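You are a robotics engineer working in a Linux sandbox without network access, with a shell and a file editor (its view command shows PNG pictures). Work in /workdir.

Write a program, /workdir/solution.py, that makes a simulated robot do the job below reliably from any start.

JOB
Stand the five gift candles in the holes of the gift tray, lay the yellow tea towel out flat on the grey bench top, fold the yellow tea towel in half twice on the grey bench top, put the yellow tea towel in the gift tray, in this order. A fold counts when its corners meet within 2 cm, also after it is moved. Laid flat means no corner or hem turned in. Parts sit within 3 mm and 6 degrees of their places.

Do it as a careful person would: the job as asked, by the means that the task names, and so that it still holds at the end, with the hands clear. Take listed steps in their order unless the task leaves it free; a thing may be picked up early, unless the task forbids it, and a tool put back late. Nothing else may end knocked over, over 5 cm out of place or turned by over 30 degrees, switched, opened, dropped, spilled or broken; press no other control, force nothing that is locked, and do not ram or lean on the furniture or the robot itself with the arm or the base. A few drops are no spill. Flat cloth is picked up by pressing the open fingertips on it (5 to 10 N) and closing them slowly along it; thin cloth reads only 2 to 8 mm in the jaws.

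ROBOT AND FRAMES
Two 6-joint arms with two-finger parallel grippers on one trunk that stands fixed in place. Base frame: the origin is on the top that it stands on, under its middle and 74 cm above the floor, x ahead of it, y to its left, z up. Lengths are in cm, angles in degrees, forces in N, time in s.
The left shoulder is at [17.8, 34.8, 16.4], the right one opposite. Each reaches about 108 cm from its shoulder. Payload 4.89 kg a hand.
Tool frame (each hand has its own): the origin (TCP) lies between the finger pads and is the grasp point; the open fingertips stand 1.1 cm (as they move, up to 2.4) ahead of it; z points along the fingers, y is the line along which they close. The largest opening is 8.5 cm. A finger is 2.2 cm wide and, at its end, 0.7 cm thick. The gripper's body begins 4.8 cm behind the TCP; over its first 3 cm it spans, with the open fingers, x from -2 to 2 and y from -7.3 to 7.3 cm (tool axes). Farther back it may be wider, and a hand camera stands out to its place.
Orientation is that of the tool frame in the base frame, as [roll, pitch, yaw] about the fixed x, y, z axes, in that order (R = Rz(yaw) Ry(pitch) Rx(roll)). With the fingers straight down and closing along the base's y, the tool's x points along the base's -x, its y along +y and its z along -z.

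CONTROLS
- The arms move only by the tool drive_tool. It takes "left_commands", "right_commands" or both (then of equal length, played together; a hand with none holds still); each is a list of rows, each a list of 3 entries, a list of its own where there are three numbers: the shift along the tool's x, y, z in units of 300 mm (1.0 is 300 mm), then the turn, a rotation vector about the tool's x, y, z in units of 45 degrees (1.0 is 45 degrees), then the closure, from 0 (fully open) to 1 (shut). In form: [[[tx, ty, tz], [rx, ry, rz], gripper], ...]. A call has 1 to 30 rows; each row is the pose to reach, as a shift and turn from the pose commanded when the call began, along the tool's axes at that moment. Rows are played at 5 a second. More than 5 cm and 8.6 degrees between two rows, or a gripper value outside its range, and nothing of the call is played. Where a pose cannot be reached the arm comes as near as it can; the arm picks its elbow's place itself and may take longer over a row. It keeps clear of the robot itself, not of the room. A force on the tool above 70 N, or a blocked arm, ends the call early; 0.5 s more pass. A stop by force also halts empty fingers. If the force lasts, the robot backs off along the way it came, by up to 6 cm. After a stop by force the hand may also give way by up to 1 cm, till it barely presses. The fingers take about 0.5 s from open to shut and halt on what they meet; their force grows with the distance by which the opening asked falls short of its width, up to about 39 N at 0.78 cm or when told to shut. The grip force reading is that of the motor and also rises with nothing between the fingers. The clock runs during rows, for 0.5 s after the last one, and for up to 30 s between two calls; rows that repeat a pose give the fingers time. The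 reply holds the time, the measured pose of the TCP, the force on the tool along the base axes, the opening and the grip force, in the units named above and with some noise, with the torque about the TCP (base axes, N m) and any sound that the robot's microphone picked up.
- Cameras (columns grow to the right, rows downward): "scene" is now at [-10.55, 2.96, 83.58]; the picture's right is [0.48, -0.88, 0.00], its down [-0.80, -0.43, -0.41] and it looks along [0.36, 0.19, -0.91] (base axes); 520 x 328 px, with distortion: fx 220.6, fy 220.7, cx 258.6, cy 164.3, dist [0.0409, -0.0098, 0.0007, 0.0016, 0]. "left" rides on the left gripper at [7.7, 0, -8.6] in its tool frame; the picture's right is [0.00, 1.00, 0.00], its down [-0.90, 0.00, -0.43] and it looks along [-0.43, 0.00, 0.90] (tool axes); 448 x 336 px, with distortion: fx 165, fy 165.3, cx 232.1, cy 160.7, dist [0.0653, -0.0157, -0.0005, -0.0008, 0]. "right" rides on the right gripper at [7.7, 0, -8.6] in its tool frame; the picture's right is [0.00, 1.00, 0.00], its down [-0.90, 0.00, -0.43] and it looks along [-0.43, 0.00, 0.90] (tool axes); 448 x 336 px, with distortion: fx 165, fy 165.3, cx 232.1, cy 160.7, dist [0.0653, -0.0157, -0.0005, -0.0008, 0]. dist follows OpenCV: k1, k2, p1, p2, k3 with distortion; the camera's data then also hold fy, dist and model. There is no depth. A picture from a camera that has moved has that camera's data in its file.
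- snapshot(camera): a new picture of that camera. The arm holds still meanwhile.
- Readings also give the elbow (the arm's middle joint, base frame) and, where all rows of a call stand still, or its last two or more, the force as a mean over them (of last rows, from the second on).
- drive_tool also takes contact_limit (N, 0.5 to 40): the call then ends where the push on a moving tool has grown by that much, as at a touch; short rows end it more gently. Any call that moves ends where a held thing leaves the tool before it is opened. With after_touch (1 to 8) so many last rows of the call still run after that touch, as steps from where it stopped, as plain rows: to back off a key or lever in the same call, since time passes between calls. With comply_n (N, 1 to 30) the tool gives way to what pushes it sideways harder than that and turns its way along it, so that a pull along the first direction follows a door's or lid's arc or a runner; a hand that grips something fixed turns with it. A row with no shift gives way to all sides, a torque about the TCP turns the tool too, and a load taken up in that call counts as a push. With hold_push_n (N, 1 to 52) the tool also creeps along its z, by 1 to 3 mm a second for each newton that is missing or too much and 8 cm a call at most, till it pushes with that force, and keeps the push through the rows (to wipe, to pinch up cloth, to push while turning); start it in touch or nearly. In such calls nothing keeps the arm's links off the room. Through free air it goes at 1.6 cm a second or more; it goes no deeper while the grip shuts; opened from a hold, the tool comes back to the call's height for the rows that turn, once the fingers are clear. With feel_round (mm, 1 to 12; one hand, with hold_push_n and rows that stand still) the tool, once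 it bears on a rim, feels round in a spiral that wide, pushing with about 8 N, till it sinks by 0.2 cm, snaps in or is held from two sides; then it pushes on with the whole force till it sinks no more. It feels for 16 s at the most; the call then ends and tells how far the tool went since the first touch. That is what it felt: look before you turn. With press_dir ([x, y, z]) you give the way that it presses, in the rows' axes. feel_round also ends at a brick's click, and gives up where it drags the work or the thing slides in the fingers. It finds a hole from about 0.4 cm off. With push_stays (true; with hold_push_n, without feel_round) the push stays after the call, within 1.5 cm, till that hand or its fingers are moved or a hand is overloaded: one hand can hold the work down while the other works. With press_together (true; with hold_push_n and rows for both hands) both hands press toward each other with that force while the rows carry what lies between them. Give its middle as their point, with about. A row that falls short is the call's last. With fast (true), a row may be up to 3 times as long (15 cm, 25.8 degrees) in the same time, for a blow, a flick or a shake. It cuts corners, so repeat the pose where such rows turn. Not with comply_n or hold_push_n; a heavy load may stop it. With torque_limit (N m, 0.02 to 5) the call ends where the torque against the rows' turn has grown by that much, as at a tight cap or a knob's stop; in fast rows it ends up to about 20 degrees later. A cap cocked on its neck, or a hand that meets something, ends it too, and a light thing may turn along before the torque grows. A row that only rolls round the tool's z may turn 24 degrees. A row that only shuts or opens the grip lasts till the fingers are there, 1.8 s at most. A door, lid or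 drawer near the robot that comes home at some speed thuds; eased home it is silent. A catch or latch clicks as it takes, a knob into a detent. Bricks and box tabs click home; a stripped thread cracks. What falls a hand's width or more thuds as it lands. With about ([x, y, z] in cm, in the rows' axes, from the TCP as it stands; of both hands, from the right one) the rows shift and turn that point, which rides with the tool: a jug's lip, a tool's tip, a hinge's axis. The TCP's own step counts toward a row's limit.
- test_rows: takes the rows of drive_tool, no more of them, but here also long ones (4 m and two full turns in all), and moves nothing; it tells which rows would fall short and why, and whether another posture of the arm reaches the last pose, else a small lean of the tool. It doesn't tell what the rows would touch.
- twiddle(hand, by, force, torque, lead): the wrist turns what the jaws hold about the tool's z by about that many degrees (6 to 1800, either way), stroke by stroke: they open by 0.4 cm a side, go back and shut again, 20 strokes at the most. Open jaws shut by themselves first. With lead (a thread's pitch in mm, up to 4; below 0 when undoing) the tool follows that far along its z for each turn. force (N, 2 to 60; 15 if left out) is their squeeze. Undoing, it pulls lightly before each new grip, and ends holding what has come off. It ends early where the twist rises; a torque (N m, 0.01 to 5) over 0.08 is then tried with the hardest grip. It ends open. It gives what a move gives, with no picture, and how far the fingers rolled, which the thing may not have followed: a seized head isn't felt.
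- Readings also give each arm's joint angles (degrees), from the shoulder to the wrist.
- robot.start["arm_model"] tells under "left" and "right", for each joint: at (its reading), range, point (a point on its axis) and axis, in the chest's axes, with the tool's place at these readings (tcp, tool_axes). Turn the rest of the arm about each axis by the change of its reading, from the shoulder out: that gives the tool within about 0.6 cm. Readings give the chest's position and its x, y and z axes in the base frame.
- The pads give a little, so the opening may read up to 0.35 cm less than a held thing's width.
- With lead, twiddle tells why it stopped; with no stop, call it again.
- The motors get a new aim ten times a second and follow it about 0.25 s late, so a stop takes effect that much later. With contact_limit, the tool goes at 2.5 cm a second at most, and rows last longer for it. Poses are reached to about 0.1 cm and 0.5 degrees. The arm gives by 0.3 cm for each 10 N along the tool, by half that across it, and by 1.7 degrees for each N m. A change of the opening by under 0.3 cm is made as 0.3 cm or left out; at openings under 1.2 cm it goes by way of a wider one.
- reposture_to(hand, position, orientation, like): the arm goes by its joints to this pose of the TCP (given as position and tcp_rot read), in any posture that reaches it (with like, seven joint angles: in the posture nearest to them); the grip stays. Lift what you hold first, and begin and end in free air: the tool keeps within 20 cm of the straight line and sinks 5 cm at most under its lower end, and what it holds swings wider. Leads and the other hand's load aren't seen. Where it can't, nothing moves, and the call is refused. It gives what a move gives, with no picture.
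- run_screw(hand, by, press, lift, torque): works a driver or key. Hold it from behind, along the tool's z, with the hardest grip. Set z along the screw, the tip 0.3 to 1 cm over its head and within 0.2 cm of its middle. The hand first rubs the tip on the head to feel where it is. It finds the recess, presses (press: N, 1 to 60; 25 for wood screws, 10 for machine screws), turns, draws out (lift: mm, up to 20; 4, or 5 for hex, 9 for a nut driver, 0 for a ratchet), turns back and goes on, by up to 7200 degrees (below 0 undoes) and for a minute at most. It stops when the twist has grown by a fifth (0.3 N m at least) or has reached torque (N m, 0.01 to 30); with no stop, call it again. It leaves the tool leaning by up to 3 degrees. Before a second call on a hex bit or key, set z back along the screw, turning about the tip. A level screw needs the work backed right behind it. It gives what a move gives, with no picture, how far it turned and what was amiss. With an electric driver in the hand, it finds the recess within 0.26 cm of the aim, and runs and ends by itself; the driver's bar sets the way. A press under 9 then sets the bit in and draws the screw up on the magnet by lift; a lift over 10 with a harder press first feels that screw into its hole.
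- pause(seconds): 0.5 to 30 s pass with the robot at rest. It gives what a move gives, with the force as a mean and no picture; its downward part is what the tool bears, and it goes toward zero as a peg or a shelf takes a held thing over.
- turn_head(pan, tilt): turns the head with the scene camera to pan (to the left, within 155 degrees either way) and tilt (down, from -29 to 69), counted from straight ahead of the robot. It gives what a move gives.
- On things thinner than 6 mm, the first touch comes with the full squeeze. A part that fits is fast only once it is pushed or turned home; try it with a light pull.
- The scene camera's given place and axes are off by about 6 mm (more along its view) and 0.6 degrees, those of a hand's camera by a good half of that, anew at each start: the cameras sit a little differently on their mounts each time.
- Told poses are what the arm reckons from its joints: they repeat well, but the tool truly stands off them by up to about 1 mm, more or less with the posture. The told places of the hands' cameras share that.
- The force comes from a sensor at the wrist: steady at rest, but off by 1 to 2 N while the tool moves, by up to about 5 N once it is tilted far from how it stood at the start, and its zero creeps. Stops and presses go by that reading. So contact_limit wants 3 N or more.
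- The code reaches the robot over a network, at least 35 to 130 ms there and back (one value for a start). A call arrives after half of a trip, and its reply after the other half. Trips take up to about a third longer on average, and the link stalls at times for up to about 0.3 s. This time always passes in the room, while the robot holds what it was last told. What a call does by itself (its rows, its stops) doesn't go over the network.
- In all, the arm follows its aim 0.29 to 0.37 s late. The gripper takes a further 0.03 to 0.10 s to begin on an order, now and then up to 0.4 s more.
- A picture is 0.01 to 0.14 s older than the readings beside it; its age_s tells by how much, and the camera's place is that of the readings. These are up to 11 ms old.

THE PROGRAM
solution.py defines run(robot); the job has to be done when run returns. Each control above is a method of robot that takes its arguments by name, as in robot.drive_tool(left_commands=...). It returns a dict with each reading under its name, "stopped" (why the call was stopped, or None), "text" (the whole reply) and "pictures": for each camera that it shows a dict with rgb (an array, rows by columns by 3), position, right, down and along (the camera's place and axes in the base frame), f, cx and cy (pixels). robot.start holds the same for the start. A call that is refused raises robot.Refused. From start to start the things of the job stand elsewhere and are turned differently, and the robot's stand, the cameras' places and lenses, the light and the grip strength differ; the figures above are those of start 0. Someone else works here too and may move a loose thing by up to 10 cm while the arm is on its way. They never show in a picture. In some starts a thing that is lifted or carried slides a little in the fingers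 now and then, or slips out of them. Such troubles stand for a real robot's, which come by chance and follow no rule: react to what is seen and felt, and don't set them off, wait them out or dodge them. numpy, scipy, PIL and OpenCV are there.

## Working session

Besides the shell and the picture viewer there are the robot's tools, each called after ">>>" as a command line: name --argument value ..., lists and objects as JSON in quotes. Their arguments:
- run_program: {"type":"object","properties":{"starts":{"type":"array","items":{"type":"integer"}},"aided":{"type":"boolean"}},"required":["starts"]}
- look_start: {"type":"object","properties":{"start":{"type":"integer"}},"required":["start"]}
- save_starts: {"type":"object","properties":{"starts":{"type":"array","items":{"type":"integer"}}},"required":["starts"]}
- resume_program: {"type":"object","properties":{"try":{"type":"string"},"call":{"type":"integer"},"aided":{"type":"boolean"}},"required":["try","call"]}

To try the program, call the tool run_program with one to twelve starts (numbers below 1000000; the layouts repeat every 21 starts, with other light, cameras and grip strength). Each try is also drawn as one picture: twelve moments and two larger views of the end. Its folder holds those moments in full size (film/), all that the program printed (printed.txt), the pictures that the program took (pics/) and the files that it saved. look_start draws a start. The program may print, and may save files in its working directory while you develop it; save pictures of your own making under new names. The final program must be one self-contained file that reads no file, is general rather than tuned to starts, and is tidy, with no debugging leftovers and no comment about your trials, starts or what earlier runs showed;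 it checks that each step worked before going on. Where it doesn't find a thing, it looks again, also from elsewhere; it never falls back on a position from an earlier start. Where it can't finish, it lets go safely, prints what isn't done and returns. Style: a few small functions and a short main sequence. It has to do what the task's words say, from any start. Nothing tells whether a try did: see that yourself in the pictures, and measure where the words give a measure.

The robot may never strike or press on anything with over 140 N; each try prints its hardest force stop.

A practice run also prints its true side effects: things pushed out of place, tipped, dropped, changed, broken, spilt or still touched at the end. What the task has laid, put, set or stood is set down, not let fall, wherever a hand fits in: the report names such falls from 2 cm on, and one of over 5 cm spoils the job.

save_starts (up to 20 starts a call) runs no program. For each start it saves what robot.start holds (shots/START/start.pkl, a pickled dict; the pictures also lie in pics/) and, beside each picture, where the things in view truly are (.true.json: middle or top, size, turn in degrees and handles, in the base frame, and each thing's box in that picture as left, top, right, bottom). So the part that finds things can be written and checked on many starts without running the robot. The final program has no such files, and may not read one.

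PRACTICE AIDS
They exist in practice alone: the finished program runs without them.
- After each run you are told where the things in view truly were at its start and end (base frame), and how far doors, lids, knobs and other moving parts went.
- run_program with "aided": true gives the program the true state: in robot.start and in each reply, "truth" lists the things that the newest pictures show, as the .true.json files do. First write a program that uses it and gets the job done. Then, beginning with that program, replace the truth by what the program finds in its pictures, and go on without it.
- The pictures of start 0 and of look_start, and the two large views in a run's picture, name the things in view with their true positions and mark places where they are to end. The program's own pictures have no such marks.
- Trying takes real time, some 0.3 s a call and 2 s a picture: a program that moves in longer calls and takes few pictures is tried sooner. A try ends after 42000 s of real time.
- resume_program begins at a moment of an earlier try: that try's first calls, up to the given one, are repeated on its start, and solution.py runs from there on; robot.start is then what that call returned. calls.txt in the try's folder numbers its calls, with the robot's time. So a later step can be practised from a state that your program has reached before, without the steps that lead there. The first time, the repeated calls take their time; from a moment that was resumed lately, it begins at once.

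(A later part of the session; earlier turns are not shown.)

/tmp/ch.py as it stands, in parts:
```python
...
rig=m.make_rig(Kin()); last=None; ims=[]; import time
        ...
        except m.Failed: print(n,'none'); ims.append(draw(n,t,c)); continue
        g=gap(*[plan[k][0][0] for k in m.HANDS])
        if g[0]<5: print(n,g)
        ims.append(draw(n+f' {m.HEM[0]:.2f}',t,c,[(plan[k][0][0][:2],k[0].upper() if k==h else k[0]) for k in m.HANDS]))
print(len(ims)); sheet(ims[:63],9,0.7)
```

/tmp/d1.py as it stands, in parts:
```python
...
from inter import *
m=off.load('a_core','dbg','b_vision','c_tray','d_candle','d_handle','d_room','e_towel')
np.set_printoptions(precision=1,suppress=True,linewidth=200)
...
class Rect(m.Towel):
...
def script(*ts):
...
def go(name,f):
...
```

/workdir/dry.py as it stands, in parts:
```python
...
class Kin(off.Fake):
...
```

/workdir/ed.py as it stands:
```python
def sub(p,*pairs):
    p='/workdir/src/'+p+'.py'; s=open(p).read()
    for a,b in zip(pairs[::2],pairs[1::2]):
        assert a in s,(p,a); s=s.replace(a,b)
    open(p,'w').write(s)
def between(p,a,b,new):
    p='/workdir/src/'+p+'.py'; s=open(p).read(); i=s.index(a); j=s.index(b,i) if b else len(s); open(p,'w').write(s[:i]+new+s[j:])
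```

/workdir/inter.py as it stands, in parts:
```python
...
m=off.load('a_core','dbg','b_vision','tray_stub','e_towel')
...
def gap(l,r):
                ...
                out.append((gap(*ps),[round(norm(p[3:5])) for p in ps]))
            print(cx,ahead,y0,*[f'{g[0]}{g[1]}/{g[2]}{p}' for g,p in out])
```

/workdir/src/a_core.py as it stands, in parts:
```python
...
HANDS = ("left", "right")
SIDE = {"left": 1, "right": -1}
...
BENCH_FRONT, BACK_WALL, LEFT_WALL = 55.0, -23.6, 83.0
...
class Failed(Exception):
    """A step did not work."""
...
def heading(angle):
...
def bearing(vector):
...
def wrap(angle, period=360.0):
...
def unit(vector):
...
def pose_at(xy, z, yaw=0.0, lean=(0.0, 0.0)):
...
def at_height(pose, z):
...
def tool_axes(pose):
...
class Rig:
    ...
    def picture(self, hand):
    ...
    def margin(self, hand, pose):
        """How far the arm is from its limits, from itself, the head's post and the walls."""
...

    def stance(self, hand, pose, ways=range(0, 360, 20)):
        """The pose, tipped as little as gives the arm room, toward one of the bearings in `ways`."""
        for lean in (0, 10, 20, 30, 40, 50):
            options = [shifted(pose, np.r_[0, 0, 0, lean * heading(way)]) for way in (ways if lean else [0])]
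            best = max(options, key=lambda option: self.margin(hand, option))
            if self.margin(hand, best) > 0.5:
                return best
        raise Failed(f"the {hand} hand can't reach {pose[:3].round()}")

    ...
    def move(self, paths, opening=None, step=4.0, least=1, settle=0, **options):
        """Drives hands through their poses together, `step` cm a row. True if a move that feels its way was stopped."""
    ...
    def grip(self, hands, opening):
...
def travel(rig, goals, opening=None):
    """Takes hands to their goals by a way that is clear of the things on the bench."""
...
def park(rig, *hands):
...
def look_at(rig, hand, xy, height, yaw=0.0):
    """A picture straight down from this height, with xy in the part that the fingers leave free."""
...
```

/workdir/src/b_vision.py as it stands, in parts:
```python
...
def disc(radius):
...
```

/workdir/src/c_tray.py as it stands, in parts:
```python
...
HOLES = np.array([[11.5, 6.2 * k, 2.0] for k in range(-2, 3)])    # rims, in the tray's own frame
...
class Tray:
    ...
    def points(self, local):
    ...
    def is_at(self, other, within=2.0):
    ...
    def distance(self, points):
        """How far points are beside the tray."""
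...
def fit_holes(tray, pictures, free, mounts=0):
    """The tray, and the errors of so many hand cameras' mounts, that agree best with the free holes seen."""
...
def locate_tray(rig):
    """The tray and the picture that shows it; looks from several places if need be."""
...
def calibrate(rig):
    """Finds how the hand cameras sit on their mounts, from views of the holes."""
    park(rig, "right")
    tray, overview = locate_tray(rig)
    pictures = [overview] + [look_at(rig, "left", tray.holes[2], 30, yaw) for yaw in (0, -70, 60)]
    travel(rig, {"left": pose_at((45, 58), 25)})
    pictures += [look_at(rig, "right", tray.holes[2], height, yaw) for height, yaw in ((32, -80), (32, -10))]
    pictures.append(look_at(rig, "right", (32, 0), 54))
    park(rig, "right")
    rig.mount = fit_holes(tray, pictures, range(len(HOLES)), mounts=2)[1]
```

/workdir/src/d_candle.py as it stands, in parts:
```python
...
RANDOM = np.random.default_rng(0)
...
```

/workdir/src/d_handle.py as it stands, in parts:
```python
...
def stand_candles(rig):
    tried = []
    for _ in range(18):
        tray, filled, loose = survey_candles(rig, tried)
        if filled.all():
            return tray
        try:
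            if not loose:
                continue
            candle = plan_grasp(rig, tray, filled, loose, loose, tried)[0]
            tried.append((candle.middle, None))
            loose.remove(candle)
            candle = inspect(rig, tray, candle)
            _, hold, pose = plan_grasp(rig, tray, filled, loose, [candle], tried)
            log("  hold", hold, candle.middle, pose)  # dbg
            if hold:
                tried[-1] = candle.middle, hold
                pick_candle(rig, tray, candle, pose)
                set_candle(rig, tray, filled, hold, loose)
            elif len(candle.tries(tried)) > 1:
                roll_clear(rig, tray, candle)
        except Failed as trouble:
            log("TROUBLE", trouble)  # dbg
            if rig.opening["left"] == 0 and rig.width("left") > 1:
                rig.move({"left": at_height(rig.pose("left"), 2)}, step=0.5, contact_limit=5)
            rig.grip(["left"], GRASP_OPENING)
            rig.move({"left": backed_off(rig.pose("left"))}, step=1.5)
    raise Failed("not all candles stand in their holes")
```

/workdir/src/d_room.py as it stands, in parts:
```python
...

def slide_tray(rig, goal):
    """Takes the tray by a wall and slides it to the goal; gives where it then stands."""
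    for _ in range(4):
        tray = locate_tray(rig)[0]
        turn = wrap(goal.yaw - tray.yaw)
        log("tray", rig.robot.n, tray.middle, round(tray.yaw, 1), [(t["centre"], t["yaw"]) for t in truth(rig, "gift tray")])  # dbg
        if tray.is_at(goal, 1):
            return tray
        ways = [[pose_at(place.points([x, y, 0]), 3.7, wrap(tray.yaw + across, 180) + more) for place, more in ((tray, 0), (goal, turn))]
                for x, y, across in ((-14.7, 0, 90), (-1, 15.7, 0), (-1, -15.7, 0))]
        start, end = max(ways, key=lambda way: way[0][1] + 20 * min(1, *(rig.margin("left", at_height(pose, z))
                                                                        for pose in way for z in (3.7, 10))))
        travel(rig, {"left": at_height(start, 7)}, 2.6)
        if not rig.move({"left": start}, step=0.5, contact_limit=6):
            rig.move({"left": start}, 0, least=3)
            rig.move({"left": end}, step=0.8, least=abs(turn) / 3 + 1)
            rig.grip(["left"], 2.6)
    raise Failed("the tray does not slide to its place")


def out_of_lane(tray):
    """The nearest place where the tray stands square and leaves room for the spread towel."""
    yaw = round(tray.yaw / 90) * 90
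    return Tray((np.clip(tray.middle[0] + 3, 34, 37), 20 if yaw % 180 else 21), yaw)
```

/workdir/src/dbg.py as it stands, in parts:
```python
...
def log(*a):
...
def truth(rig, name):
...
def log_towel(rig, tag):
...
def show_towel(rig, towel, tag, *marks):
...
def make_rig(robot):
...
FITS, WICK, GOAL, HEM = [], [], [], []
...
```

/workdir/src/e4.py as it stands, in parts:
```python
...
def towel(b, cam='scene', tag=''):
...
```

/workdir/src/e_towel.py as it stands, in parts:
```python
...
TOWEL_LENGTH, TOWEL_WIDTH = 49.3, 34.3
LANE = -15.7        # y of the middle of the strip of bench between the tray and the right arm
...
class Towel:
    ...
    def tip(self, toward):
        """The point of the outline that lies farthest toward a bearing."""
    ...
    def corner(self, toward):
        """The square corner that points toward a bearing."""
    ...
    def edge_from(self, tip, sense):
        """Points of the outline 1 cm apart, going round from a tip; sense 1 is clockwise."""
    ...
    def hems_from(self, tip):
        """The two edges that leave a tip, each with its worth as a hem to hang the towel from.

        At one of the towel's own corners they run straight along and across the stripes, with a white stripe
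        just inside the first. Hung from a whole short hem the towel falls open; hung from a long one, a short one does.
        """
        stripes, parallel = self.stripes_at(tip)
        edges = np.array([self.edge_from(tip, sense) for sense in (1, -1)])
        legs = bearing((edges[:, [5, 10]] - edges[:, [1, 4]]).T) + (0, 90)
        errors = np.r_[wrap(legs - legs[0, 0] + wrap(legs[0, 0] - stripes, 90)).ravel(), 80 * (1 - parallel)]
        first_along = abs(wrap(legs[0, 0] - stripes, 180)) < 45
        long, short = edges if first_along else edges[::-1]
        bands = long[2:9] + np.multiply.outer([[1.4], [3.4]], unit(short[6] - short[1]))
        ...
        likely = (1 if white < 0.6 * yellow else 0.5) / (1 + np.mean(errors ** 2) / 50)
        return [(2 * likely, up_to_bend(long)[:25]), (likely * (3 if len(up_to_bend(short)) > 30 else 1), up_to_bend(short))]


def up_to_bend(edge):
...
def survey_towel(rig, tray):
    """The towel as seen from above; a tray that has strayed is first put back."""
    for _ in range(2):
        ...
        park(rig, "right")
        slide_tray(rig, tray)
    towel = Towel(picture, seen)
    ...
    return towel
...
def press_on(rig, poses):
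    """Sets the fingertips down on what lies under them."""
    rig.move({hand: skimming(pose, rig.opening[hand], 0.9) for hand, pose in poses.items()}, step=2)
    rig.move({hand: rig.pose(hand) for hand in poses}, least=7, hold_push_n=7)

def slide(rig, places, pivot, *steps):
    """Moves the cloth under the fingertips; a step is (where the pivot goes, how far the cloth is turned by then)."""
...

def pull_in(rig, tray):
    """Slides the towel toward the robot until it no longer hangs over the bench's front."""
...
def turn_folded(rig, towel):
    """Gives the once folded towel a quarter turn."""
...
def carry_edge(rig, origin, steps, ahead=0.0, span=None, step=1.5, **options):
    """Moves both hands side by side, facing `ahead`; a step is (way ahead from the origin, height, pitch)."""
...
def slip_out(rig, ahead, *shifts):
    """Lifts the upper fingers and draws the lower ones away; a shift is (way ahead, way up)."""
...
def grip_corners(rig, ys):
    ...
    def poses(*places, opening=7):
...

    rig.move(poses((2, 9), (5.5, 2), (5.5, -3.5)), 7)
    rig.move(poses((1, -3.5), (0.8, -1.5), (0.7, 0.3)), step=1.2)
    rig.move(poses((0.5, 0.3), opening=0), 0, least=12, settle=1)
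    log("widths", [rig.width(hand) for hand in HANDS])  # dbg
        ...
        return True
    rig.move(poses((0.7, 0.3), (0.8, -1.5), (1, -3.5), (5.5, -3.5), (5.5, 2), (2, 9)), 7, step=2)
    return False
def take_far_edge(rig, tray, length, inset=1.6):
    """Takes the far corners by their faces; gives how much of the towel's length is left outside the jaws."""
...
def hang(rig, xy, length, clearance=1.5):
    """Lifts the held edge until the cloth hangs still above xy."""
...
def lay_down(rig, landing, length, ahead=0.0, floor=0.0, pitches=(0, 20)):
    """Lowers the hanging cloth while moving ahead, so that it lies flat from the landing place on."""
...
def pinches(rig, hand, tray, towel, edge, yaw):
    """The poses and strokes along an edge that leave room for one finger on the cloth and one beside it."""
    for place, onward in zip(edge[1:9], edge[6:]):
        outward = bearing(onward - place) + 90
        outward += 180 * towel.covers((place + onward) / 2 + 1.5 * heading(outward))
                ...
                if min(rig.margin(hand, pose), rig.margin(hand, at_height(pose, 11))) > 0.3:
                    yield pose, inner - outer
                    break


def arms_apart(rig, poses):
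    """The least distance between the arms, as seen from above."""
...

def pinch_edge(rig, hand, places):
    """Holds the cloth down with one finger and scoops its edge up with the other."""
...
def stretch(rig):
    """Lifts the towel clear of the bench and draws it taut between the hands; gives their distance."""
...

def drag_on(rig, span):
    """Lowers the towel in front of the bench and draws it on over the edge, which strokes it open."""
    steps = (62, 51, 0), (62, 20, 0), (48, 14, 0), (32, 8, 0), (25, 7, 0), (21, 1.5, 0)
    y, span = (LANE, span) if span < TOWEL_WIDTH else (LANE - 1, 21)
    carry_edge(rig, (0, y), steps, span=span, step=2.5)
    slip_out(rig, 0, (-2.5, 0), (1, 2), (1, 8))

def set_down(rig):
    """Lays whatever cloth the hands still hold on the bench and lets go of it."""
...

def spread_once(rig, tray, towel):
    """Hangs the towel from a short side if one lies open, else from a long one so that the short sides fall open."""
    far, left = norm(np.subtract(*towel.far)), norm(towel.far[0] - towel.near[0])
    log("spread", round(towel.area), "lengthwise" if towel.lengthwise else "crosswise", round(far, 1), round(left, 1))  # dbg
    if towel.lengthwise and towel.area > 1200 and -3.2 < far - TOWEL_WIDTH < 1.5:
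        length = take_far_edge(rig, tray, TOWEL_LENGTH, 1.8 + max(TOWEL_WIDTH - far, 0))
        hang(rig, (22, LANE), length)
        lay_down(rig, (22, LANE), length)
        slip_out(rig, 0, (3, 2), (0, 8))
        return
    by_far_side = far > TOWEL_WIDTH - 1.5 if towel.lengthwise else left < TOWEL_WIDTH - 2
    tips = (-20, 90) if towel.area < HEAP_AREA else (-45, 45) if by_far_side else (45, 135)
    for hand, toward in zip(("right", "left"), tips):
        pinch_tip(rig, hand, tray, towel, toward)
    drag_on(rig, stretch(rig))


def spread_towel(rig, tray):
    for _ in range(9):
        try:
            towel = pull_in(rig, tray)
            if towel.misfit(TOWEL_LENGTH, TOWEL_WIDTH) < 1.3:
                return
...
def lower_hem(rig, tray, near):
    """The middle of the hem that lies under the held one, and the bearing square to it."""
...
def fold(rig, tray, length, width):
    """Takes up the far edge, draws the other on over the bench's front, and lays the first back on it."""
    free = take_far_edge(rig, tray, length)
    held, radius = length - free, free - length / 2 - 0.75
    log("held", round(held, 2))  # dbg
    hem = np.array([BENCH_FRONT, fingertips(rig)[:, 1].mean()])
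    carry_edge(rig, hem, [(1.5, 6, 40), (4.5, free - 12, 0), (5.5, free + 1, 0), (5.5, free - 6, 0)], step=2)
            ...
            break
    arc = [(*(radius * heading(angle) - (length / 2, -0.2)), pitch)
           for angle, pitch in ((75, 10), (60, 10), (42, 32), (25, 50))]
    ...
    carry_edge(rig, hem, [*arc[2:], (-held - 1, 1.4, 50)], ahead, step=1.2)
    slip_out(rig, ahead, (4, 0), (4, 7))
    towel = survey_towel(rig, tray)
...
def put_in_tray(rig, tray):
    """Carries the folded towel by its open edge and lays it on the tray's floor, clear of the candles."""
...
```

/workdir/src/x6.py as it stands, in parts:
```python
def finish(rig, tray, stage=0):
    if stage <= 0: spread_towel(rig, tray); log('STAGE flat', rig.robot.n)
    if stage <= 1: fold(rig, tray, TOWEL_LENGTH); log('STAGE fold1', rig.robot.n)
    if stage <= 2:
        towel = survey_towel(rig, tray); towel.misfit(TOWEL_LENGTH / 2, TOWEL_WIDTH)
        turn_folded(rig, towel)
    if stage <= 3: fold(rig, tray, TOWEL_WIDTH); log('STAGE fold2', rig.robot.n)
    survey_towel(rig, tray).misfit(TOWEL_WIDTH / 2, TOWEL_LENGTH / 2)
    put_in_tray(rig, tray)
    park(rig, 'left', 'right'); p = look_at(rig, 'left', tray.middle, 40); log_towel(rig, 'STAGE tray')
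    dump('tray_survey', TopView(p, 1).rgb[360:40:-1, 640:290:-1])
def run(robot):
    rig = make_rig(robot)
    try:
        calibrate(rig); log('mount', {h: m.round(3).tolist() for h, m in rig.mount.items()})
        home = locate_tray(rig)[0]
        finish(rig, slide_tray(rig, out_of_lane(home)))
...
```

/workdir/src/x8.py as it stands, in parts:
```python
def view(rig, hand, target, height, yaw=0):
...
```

View /workdir/v/a.png

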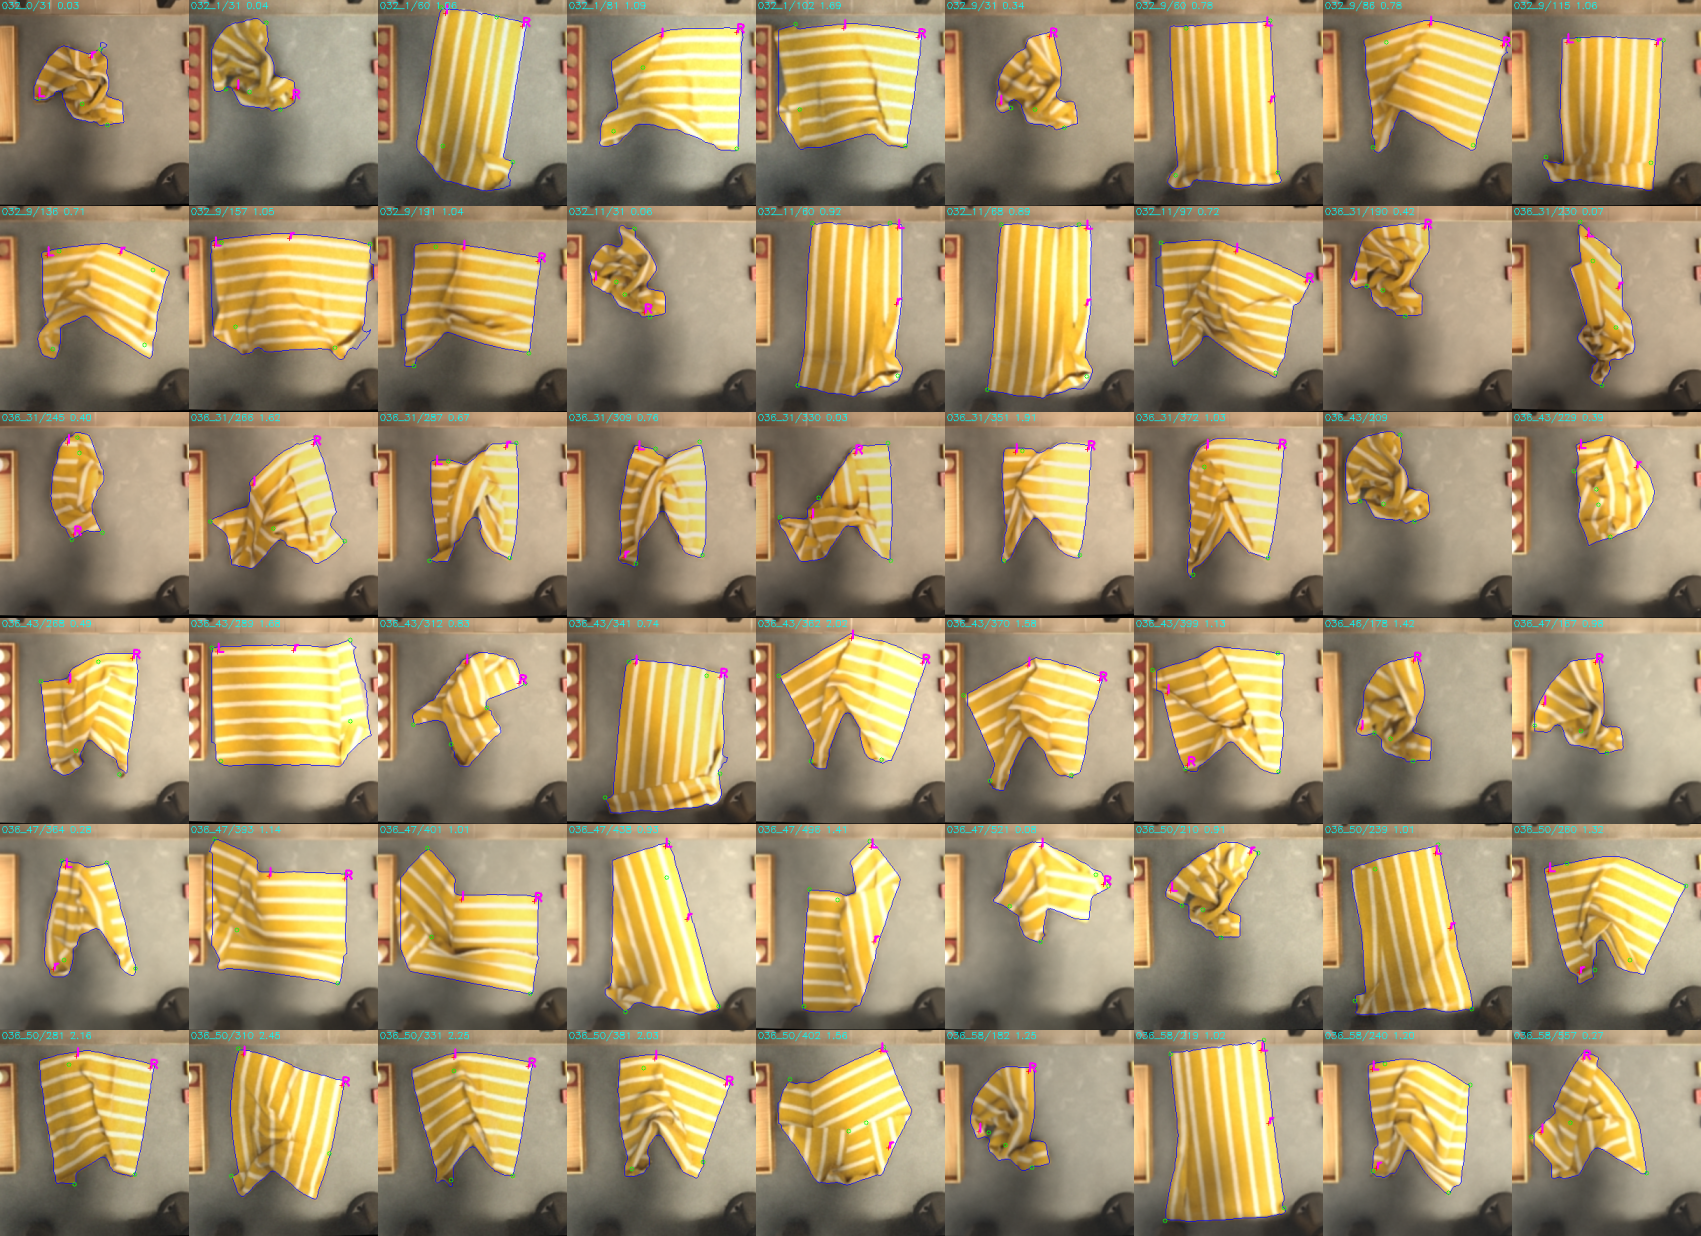

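```bash
cd /workdir; python3 - <<'E'
from inter import *
for L,Rr in (((52,-29),(22,-26)),((52,-35),(22,-27)),((50,-28),(25,-31)),((52,-3),(22,-3)),((52,-30),(29,-32)),((48,-38),(21,-27)),((52,-24),(22,-24))):
    t=m.wrap(m.bearing(np.subtract(L,Rr))-90)
    print(L,Rr,[gap(m.pose_at(L,2.5,t-90),m.pose_at(Rr,2.5,t+90,a*m.heading(t+90))) for a in (0,15,30,42)])
print('failed earlier:',gap([21,-1,11,0,0,0],[30.6,-1.1,3.1,0,0,184]),gap([43.76,-11.12,3.4,0,0,-6],[50.16,-17.97,3.3,0,0,110]),gap([12,-16,11,20,20,45],[52,-12,3.1,0,0,185]))
E
grep -B3 "other arm" runs/036_start31/log.txt runs/036_start43/log.txt | grep " \. " | sed 's/  */ /g' | cut -c1-130
```

```text
(52, -29) (22, -26) [(np.float64(14.7), 'w1', 'w2'), (np.float64(8.8), 'w1', 'w2'), (np.float64(4.0), 'w1', 'w2'), (np.float64(2.3), 'w1', 'w2')]
(52, -35) (22, -27) [(np.float64(14.6), 'w1', 'w2'), (np.float64(8.7), 'w1', 'w2'), (np.float64(3.7), 'w1', 'w2'), (np.float64(1.9), 'w1', 'w2')]
(50, -28) (25, -31) [(np.float64(12.2), 'w1', 'w2'), (np.float64(6.6), 'w1', 'w2'), (np.float64(2.2), 'w2', 'w2'), (np.float64(-0.0), 'w3', 'w2')]
(52, -3) (22, -3) [(np.float64(13.2), 'w1', 'w2'), (np.float64(7.2), 'w1', 'w2'), (np.float64(2.3), 'w1', 'w2'), (np.float64(0.8), 'w1', 'w2')]
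(52, -30) (29, -32) [(np.float64(9.9), 'w1', 'w2'), (np.float64(4.5), 'w1', 'w2'), (np.float64(0.4), 'w2', 'w2'), (np.float64(-2.1), 'w3', 'w2')]
(48, -38) (21, -27) [(np.float64(12.3), 'w1', 'w2'), (np.float64(6.3), 'w1', 'w2'), (np.float64(1.5), 'w1', 'w2'), (np.float64(0.3), 'w1', 'w2')]
(52, -24) (22, -24) [(np.float64(15.1), 'w1', 'w2'), (np.float64(9.2), 'w1', 'w2'), (np.float64(4.4), 'w1', 'w2'), (np.float64(2.7), 'w1', 'w2')]
failed earlier: (np.float64(-2.4), 'w3', 'w2') (np.float64(-0.9), 'w2', 'w2') (np.float64(2.7), 'cam', 'up')
runs/036_start31/log.txt- . 236 t=552.1 left [43.32 -7.13 11.64 -0.31 -0.05 -8.7 ] F [0.1, -0.1, 0.2] w 4.71 0.1
runs/036_start43/log.txt- . 239 t=559.8 left [ 43.66 -11.06 2.95 0.27 0.67 -6.1 ] F [-0.2, 5.6, -2.4] w 0.97 33.3
runs/036_start43/log.txt- . 240 t=560.7 left [ 43.44 -11.02 5.14 -0.06 0.82 -9.8 ] F [-0.7, 9.3, -4.6] w 0.94 32.9
runs/036_start43/log.txt- . 240 t=560.7 right [ 49.97 -18.19 3.95 0.18 -1.42 109.4 ] F [0.6, -9.5, 4.0] w 0.35 23.4
runs/036_start43/log.txt- . 295 t=712.6 left [29.1 9.47 14.85 0.1 -0.1 1.4 ] F [0.3, 0.5, -0.7] w 3.98 0.1
```

```bash
cd /workdir; python3 - <<'E'
from inter import *
os.chdir('/tmp'); rig=m.make_rig(Kin()); rig.opening={'left':0,'right':4.6}
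f=lambda g:f'{g[0]}{g[1]}/{g[2]}'
print('at stops:',f(gap([29.1,9.47,14.85,0,0,1.4],[30.6,-1.1,3.1,0,0,184.5])),f(gap([43.32,-7.13,11.64,0,0,-8.7],[52.24,-12.28,3.2,0,0,184.8])),f(gap([43.44,-11.02,5.14,0,0.8,-9.8],[49.97,-18.19,3.95,0,-1.4,109.4])))
for L,Rr in (((52,-29),(22,-26)),((52,-35),(22,-27)),((50,-28),(25,-31)),((52,-30),(29,-32)),((48,-38),(21,-27))):
    t=m.wrap(m.bearing(np.subtract(L,Rr))-90); R_=m.pose_at(Rr,2.5,t+90,(30 if Rr[0]<28 else 15)*m.heading(t+90))
    print(L,Rr,[(w,round(rig.margin('left',p)),f(min(gap(p,R_),gap(p,m.at_height(R_,11))))) for w in (0,30,60,90) for p in [m.pose_at(L,3.1,t-90,30*m.heading(w))]],'parked',[f(gap(m.pose_at(L,11,t-90),m.pose_at(q,22))) for q in ((46,-52),(42,-60))])
for L,Rr in (((52,-29),(22,-26)),((52,-35),(22,-27)),((50,-28),(25,-31)),((52,-30),(29,-32)),((48,-38),(21,-27))):
    t=m.wrap(m.bearing(np.subtract(L,Rr))-90); rig.opening={'left':4.6,'right':0}
    print(L,Rr,[(w,a,round(rig.margin('right',p)),f(min(gap(m.pose_at(L,z,t-90),p) for z in (2.5,11)))) for w in (-30,-60) for a in (35,50) for p in [m.pose_at(Rr,3.1,t+90,a*m.heading(w))]])
E
```

```text
at stops: 1.7w3/w2 -1.2w3/w2 0.3w3/w2
(52, -29) (22, -26) [(0, -3, '15.0w1/w2'), (30, 4, '14.6w1/w2'), (60, 5, '13.2w1/w2'), (90, 6, '10.7w2/w2')] parked ['14.8w2/w3', '22.2w2/w1']
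(52, -35) (22, -27) [(0, -8, '15.3w1/w2'), (30, -1, '14.1w1/w2'), (60, 4, '12.1w1/w2'), (90, 5, '9.2w2/w2')] parked ['9.0w2/w3', '17.9w2/w1']
(50, -28) (25, -31) [(0, -1, '11.3w1/w2'), (30, 6, '12.2w3/w2'), (60, 8, '10.9w3/w2'), (90, 9, '8.4w3/w2')] parked ['15.3w2/w3', '21.0w1/up']
(52, -30) (29, -32) [(0, -4, '14.5w1/w2'), (30, 3, '15.2w1/w2'), (60, 7, '14.3w3/w3'), (90, 8, '11.8w3/w3')] parked ['13.8w2/w3', '21.5w2/w1']
(48, -38) (21, -27) [(0, -8, '13.1w1/w2'), (30, -1, '11.6w1/w2'), (60, 3, '9.7w1/w2'), (90, 4, '6.7w2/w2')] parked ['5.1w2/w3', '13.5w2/w1']
(52, -29) (22, -26) [(-30, 35, 1, '7.4w2/w2'), (-30, 50, 0, '6.3w3/w2'), (-60, 35, -5, '14.5w1/w2'), (-60, 50, -4, '15.5w3/w2')]
(52, -35) (22, -27) [(-30, 35, 0, '4.9w1/w2'), (-30, 50, 0, '5.0w1/w2'), (-60, 35, -5, '11.8w1/w2'), (-60, 50, -4, '13.2w3/w2')]
(50, -28) (25, -31) [(-30, 35, 1, '7.3w3/w2'), (-30, 50, 1, '6.2w3/w2'), (-60, 35, -1, '14.2w3/w3'), (-60, 50, -1, '14.3w3/w3')]
(52, -30) (29, -32) [(-30, 35, 5, '5.2w3/w2'), (-30, 50, 4, '4.2w3/w2'), (-60, 35, 2, '11.9w3/w3'), (-60, 50, 2, '12.1w3/w3')]
(48, -38) (21, -27) [(-30, 35, 0, '1.6w1/w2'), (-30, 50, -1, '1.7w1/w2'), (-60, 35, -6, '8.2w1/w2'), (-60, 50, -6, '9.4w3/w2')]
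```

```bash
cd /workdir; python3 - <<'E'
from ed import *
between('e_towel','def arms_apart','def pinch_edge','''def making_way(rig, left, right):
    """The left hand's pose, tipped outward if the right hand works between it and the robot."""
    if left[0] - right[0] < left[1] - right[1]:
        return left
    return max((pose_at(left, left[2], left[5], 30 * heading(way)) for way in (0, 30, 60, 90)),
               key=lambda pose: min(rig.margin("left", pose), 1))


def arms_apart(rig, left, right):
    """The least distance between the arms, as seen from above."""
    lines = []
    for hand, pose in zip(HANDS, (making_way(rig, left, right), right)):
        joints = [pose[:2], pose[:2] - 24.2 * tool_axes(pose)[:2, 2], rig.base[hand][:2] - (0, 12 * SIDE[hand])]
        lines.append(np.linspace(joints[:2], joints[1:], 20).reshape(-1, 2))
    return norm(lines[0][:, None] - lines[1], axis=-1).min()


def choose_hem(rig, tray, towel):
    """The pinches on the most promising edge, for both hands if they have room, and the hand at its corner."""
    tips = np.unique([towel.tip(toward) for toward in range(0, 360, 15)], axis=0)
    hems = [(worth * RANDOM.uniform(0.8, 1.2), edge) for tip in tips for worth, edge in towel.hems_from(tip)]
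    rim = towel.edge_from(towel.tip(-20), -1)[:32]
    for worth, edge in sorted(hems + [(0.3, rim)], key=lambda hem: -hem[0]):
        for at_corner in sorted(HANDS, key=lambda hand: SIDE[hand] * (edge[-1] - edge[0])[1]):
            ends = dict(zip(HANDS, (edge, edge[::-1])[::SIDE[at_corner]]))
            turn = wrap(bearing(ends["left"][0] - ends["right"][0]) - 90)
            plan = {hand: pinches(rig, hand, tray, towel, ends[hand], turn - SIDE[hand] * 90) for hand in HANDS}
            if all(plan.values()) and abs(turn) < 120 and arms_apart(rig, *(plan[hand][0][0] for hand in HANDS)) > 16:
                log("hem", round(worth, 2), len(edge), at_corner, round(turn)); HEM[:] = worth, edge  # dbg
                return plan, at_corner
    return {"right": pinches(rig, "right", tray, towel, rim, 90)}, "right"


''')
sub('e_towel','''    for place, onward in zip(edge[1:9], edge[6:]):
''','''    found = []
    for place, onward in zip(edge[1:11], edge[6:]):
''','''                    yield pose, inner - outer
                    break
''','''                    found.append((pose, inner - outer))
                    break
    return found
''','''def drag_on(rig, span):''','''def drag_on(rig, span, at_corner):''','''    y, span = (LANE, span) if span < TOWEL_WIDTH else (LANE - 1, 21)
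    carry_edge(rig, (0, y), steps, span=span, step=2.5)
''','''    span = span if span < TOWEL_WIDTH else 24
    carry_edge(rig, (0, LANE + SIDE[at_corner] * max(30 - span, 0) / 3), steps, span=span, step=2.5)
''')
between('e_towel','def spread_once','def spread_towel','''def spread_once(rig, tray, towel):
    """Hangs the towel from its best edge and lays it down again."""
    lacking = TOWEL_WIDTH - norm(np.subtract(*towel.far))
    log("spread", round(towel.area), "lengthwise" if towel.lengthwise else "crosswise", round(lacking, 1))  # dbg
    if towel.lengthwise and towel.area > 1200 and -1.5 < lacking < 3:
        length = take_far_edge(rig, tray, TOWEL_LENGTH, 1.8 + max(lacking, 0))
        hang(rig, (22, LANE), length)
        lay_down(rig, (22, LANE), length)
        return slip_out(rig, 0, (3, 2), (0, 8))
    plan, at_corner = choose_hem(rig, tray, towel)
    show_towel(rig, towel, "pinch", *[places[0][0][:2] for places in plan.values() if places])  # dbg
    park(rig, "right")
    if "left" not in plan:
        pinch_edge(rig, "right", plan["right"])
        return set_down(rig)
    pinch_edge(rig, "left", plan["left"])
    rig.move({"left": making_way(rig, rig.pose("left"), plan["right"][0][0])})
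    pinch_edge(rig, "right", plan["right"])
    drag_on(rig, stretch(rig), at_corner)


''')
sub('e_towel','for _ in range(9):','for _ in range(14):')
E
sed -i 's/g=gap(\*\[plan\[k\]\[0\]\[0\] for k in m.HANDS\])/g=gap(m.making_way(rig,plan["left"][0][0],plan["right"][0][0]),plan["right"][0][0]) if len(plan)>1 else (-9,)/; s/else k\[0\]) for k in m.HANDS/else k[0]) for k in plan/' /tmp/ch.py; time python3 /tmp/ch.py
```

```text
54
real	0m31.472s
user	0m52.034s
sys	0m0.388s
```

View /workdir/v/a.png

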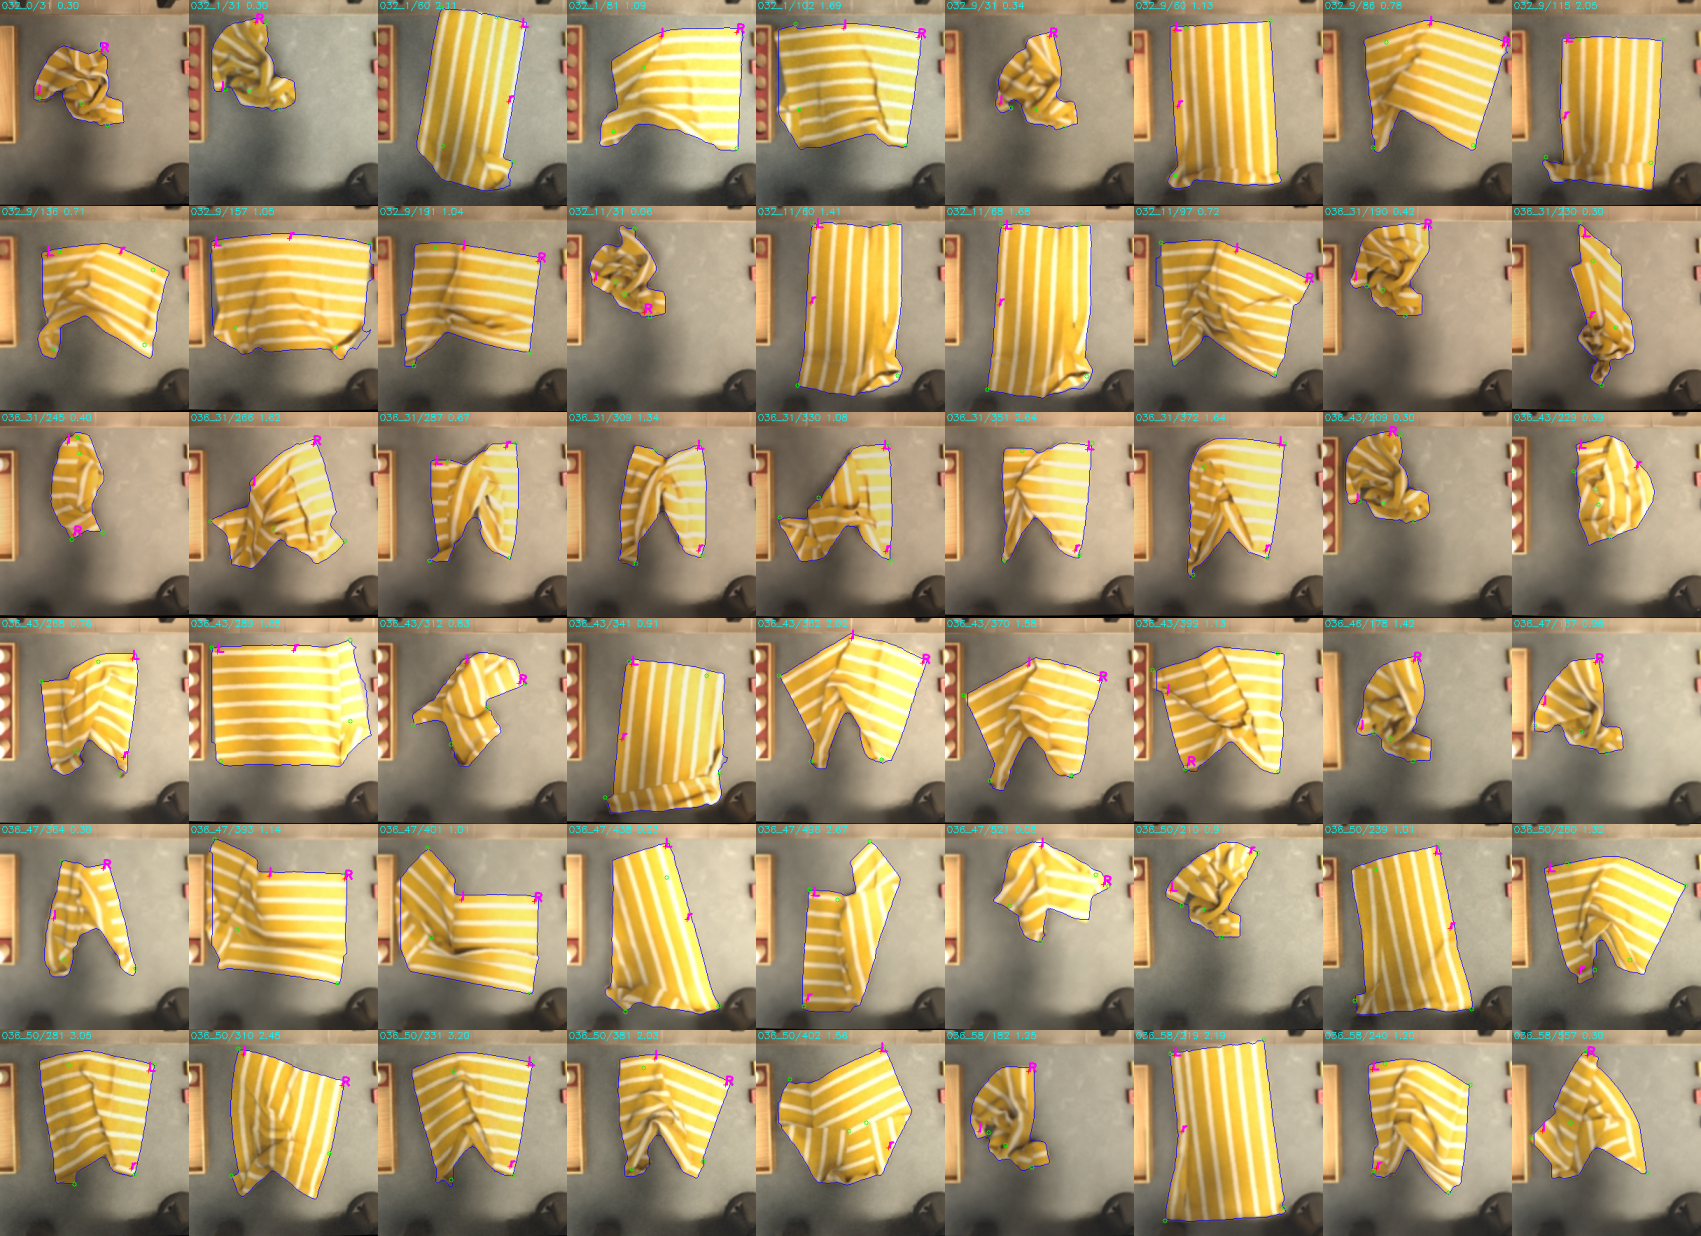

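```bash
cd /workdir; python3 - <<'E'
from ed import *
between('e_towel','def arms_apart','def choose_hem','')
sub('a_core','''    def stance(self''','''    def apart(self, left, right):
        """The least distance between the arms at these poses, as seen from above."""
        lines = []
        for hand, pose in zip(HANDS, (left, right)):
            joints = [pose[:2], pose[:2] - 24.2 * tool_axes(pose)[:2, 2], self.base[hand][:2] - (0, 12 * SIDE[hand])]
            lines.append(np.linspace(joints[:2], joints[1:], 20).reshape(-1, 2))
        return norm(lines[0][:, None] - lines[1], axis=-1).min()

    def stance(self''')
sub('e_towel','''            if all(plan.values()) and abs(turn) < 120 and arms_apart(rig, *(plan[hand][0][0] for hand in HANDS)) > 16:
''','''            if not all(plan.values()) or abs(turn) > 120:
                continue
            left, right = (plan[hand][0][0] for hand in HANDS)
            if rig.apart(making_way(rig, left, right), right) > 16:
''','len(up_to_bend(short)) > 30','len(up_to_bend(short)) > 28',
'''rig.opening[hand], 0.9) for hand, pose in poses.items()}, step=2)
    rig.move({hand: rig.pose(hand) for hand in poses}, least=7, hold_push_n=7)''','''rig.opening[hand], 1.6) for hand, pose in poses.items()}, step=2)
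    rig.move({hand: rig.pose(hand) for hand in poses}, least=9, hold_push_n=7)''',
'''    rig.move(poses((2, 9), (5.5, 2), (5.5, -3.5)), 7)
    rig.move(poses((1, -3.5), (0.8, -1.5), (0.7, 0.3)), step=1.2)
''','''    way_in = (2, 9), (5.5, 2), (5.5, -3.5), (1.4, -3.5), (1.3, -0.3), (0.9, 0.3)
    rig.move(poses(*way_in[:3]), 7, settle=2)
    rig.move(poses(*way_in[3:]), step=0.8)
''','''poses((0.7, 0.3), (0.8, -1.5), (1, -3.5), (5.5, -3.5), (5.5, 2), (2, 9)), 7, step=2)''','''poses(*way_in[::-1]), 7, step=1.2)''')
between('e_towel','''    held, radius = length - free''','''    hem = np.array([BENCH_FRONT''','''    held = length - free
    log("held", round(held, 2))  # dbg
''')
between('e_towel','''    arc = [(*(radius''','''    slip_out(rig, ahead, (4, 0), (4, 7))''','''    low = free - length / 2 - 3
    # On this slope the upper half hangs straight down, so it doesn't pull the crease away from the middle.
    slope = [(0.5 - held - z, z, pitch) for z, pitch in ((low, 10), (10, 15), (4, 45))]
    carry_edge(rig, hem, [(-length / 2 - 2, low + 1, 10), *slope[:2]], ahead, step=1.2)
    hem, ahead = lower_hem(rig, tray, hem)
    carry_edge(rig, hem, [slope[2], (-held - 1, 1.4, 50)], ahead, step=0.8)
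''')
between('d_room','def slide_tray','def out_of_lane','''WALL_GRIPS = [(-14.7, y, 90) for y in (-11, 0, 11)] + [(x, y, 0) for x in (-10, 2) for y in (-15.7, 15.7)]


def slide_tray(rig, goal):
    """Takes the tray by two walls and slides it to the goal; gives where it then stands."""
    def ease(ways):
        room = min(rig.margin(hand, at_height(pose, z)) for hand, way in zip(HANDS, ways) for pose in way for z in (4, 10))
        return 20 * min(room, 1) + min(map(rig.apart, *ways)) + RANDOM.uniform(0, 4)

    for within in (1, 1.5, 2, 3):
        park(rig, "right")
        tray = locate_tray(rig)[0]
        turn = wrap(goal.yaw - tray.yaw)
        log("tray", rig.robot.n, tray.middle, round(tray.yaw, 1), [(t["centre"], t["yaw"]) for t in truth(rig, "gift tray")])  # dbg
        if tray.is_at(goal, within):
            return tray
        ways = [[pose_at(place.points([x, y, 0]), 4.1, wrap(tray.yaw + across, 180) + more)
                 for place, more in ((tray, 0), (goal, turn))] for x, y, across in WALL_GRIPS]
        starts, ends = (dict(zip(HANDS, poses)) for poses in zip(*max(itertools.permutations(ways, 2), key=ease)))
        travel(rig, {hand: at_height(pose, 7) for hand, pose in starts.items()}, 2.6)
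        if not rig.move(starts, step=0.5, contact_limit=6):
            rig.move(starts, 0, least=3)
            rig.move(ends, step=0.8, least=abs(turn) / 3 + 1, contact_limit=20)
            rig.grip(HANDS, 2.6)
        rig.move({hand: at_height(rig.pose(hand), 9) for hand in HANDS})
    raise Failed("the tray does not slide to its place")


''')
sub('e_towel','''        park(rig, "right")
        slide_tray(rig, tray)''','''        slide_tray(rig, tray)''','''def pull_in(''','''def clear_tray(rig, tray):
    """Slides the towel away if it lies against the tray or over it."""
    for _ in range(3):
        towel = survey_towel(rig, tray)
        nearest = towel.outline[tray.distance(towel.outline).argmin()]
        if tray.distance(nearest) > 1.6:
            return
        cloth = towel.view.xy[ndimage.binary_erosion(towel.mask, disc(8)) & (tray.distance(towel.view.xy) > 6)]
        place = min(cloth, key=lambda xy: norm(xy - nearest), default=towel.middle)
        slide(rig, {"right": place}, place, (place + 9 * unit((42, LANE - 15) - place), 0))


def pull_in(''')
sub('c_tray','''    """Finds how the hand cameras sit on their mounts, from views of the holes."""''','''    """Finds how the hand cameras sit on their mounts, from views of the holes; gives the tray."""''',
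'''    pictures.append(look_at(rig, "right", (32, 0), 54))
    park(rig, "right")
    rig.mount = fit_holes(tray, pictures, range(len(HOLES)), mounts=2)[1]''','''    pictures.append(look_at(rig, "right", (32, 0), 54))
    tray, rig.mount = fit_holes(tray, pictures, range(len(HOLES)), mounts=2)
    return tray''')
sub('d_handle','''    tried = []
    for _ in range(18):''','''    tried = []
    park(rig, "right")
    for _ in range(18):''')
sub('f_main','        calibrate(rig)\n','        clear_tray(rig, calibrate(rig))\n','''            park(rig, "right")
''','')
open('src/x6.py','w').write('''def finish(rig, tray, stage=0):
    if stage <= 0: spread_towel(rig, tray); log('STAGE flat', rig.robot.n)
    if stage <= 1: fold(rig, tray, TOWEL_LENGTH, TOWEL_WIDTH)
    if stage <= 2: turn_folded(rig, survey_towel(rig, tray))
    if stage <= 3: fold(rig, tray, TOWEL_WIDTH, TOWEL_LENGTH / 2)
    put_in_tray(rig, tray)
def run(robot):
    rig = make_rig(robot)
    try:
        home = calibrate(rig); log('mount', {h: m.round(3).tolist() for h, m in rig.mount.items()})
        clear_tray(rig, home)
        finish(rig, slide_tray(rig, out_of_lane(home)))
        slide_tray(rig, home)
    except Failed as e:
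        log('FAILED', e); rig.picture('right'); log_towel(rig, 'end')
''')
E
cat > /tmp/d2.py <<'E'
from d1 import *
for home in ((27,16,12),(35,21,-85),(30,16,107),(33,17,-178),(37,15,95),(30.6,19,-105),(30,14,60),(30,12,129),(26,10,80)):
    h=m.Tray(home[:2],home[2]); g=m.out_of_lane(h)
    for a,b in ((h,g),(g,h)):
        seq=[a,b]
        def lt(rig):
            m.look_at(rig,'left',(31,20),44); return seq.pop(0),None
        m.locate_tray=lt
        def f(r):
            om=r.grip; r.grip=lambda hs,o:(print('   ',r.pose('left'),r.pose('right')),om(hs,o)); m.slide_tray(r,b)
        go(f'tray {home}',f)
rig=m.make_rig(Kin())
for t,tip,s,n in ((Rect(20,54,-29,2,False),(54,-29),1,33),(Rect(20,54,-35,-2,False),(54,-2),-1,33),(Rect(5,54,-32,-2),(54,-32),1,25),(Rect(5,54,-32,-2),(54,-2),-1,25),(Rect(20,54,-35,-2),(54,-35),-1,25)):
    t.hems_from=lambda p:[(2,t.edge_from(np.array(tip),s)[:n])]; t.lengthwise=False
    go(f'spread {tip} {s} {n}',lambda r:m.spread_once(r,tray,t))
m.lower_hem=lambda rig,tray,near:(np.array([47.,near[1]]),0)
script(Rect(8,57.3,-33.5,.8),Rect(25,49.6,-33.5,.8)); go('fold',lambda r:m.fold(r,tray,49.3,34.3))
E
cd /tmp; python3 d2.py 2>&1 | sed 's/np.float64//g' | uniq
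```

```text
tray (27, 16, 12)
  gap (((2.9), 'w3', 'cam'), [[15.0, 2.0, 7.0, 0.0, 0.0, -78.0], [32.0, 1.0, 7.0, 0.0, 0.0, 12.0]])
  gap (((2.9), 'w3', 'cam'), [[15.0, 2.0, 4.0, 0.0, 0.0, -78.0], [32.0, 1.0, 4.0, 0.0, 0.0, 12.0]])
  gap (((2.9), 'w3', 'cam'), [[15.0, 2.0, 4.0, -0.0, -0.0, -78.0], [32.0, 1.0, 4.0, -0.0, 0.0, 12.0]])
  gap (((2.8), 'w3', 'cam'), [[17.0, 6.0, 4.0, -0.0, -0.0, -84.0], [34.0, 3.0, 4.0, -0.0, 0.0, 6.0]])
    [ 19.3  10.    4.1  -0.    0.  -90. ] [36.   5.3  4.1 -0.   0.   0. ]
  gap (((2.9), 'w3', 'cam'), [[19.0, 10.0, 4.0, -0.0, 0.0, -90.0], [36.0, 5.0, 4.0, -0.0, 0.0, 0.0]])
  gap (((2.9), 'w3', 'cam'), [[36.0, 5.0, 9.0, -0.0, 0.0, 0.0]])
tray (27, 16, 12)
  gap (((1.3), 'w3', 'cam'), [[19.0, 10.0, 13.0, 5.0, -9.0, -90.0], [36.0, 5.0, 13.0, 0.0, 0.0, 0.0]])
  gap (((2.9), 'w3', 'cam'), [[19.0, 10.0, 4.0, 0.0, 0.0, -90.0], [36.0, 5.0, 4.0, 0.0, 0.0, 0.0]])
  gap (((2.9), 'w3', 'cam'), [[19.0, 10.0, 4.0, -0.0, 0.0, -90.0], [36.0, 5.0, 4.0, -0.0, 0.0, 0.0]])
  gap (((2.8), 'w3', 'cam'), [[17.0, 6.0, 4.0, -0.0, 0.0, -84.0], [34.0, 3.0, 4.0, -0.0, 0.0, 6.0]])
    [ 14.9   2.2   4.1   0.    0.  -78. ] [32.2  1.1  4.1 -0.   0.  12. ]
  gap (((2.9), 'w3', 'cam'), [[15.0, 2.0, 4.0, 0.0, 0.0, -78.0], [32.0, 1.0, 4.0, -0.0, 0.0, 12.0]])
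  gap (((2.9), 'w3', 'cam'), [[15.0, 2.0, 4.0, 0.0, -0.0, -78.0], [32.0, 1.0, 4.0, -0.0, 0.0, 12.0]])
  gap (((2.9), 'w3', 'cam'), [[32.0, 1.0, 9.0, -0.0, 0.0, 12.0]])
tray (35, 21, -85)
    [37.  34.7  4.1 -0.   0.  -0. ] [ 52.7  18.    4.1  -0.   -0.  -90. ]
tray (35, 21, -85)
    [33.7 35.6  4.1 -0.   0.   5. ] [ 50.8  20.4   4.1  -0.   -0.  -85. ]
tray (30, 16, 107)
    [ 49.7  22.    4.1  -0.   -0.  -90. ] [23.   5.3  4.1 -0.   0.  -0. ]
tray (30, 16, 107)
    [ 44.4  22.5   4.1  -0.   -0.  -73. ] [23.8 -1.3  4.1 -0.   0.  17. ]
tray (33, 17, -178)
    [46.  36.7  4.1 -0.  -0.  -0. ] [46.   5.3  4.1 -0.  -0.  -0. ]
tray (33, 17, -178)
    [42.4 33.   4.1 -0.   0.   2. ] [43.5  1.7  4.1 -0.   0.   2. ]
tray (37, 15, 95)
    [ 52.7  22.    4.1  -0.    0.  -90. ] [26.   5.3  4.1 -0.   0.   0. ]
tray (37, 15, 95)
    [ 52.5  18.4   4.1  -0.   -0.  -85. ] [27.3 -0.6  4.1 -0.   0.   5. ]
tray (30.6, 19, -105)
    [34.  34.7  4.1 -0.  -0.  -0. ] [49.7 18.   4.1  0.  -0.  90. ]
tray (30.6, 19, -105)
    [ 34.4  33.2   4.1  -0.   -0.  -15. ] [  45.2   13.     4.1   -0.     0.  -105. ]
tray (30, 14, 60)
    [49.7 22.   4.1 -0.  -0.  90. ] [34.   5.3  4.1 -0.  -0.  -0. ]
tray (30, 14, 60)
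    [  44.6    7.9    4.1   -0.     0.  -120. ] [ 32.2  -4.2   4.1  -0.   -0.  -30. ]
tray (30, 12, 129)
    [ 49.7  22.    4.1  -0.    0.  -90. ] [23.   5.3  4.1 -0.  -0.  -0. ]
tray (30, 12, 129)
    [ 40.9  23.4   4.1  -0.   -0.  -51. ] [30.7 -6.3  4.1 -0.   0.  39. ]
tray (26, 10, 80)
    [49.7 22.   4.1  0.  -0.  90. ] [34.   5.3  4.1 -0.  -0.  -0. ]
tray (26, 10, 80)
    [  41.8    9.2    4.1    0.    -0.  -100. ] [ 23.4  -4.5   4.1  -0.   -0.  -10. ]
spread (54, -29) 1 33
spread (54, -2) -1 33
spread (54, -32) 1 25
spread (54, -2) -1 25
spread (54, -35) -1 25
fold
```

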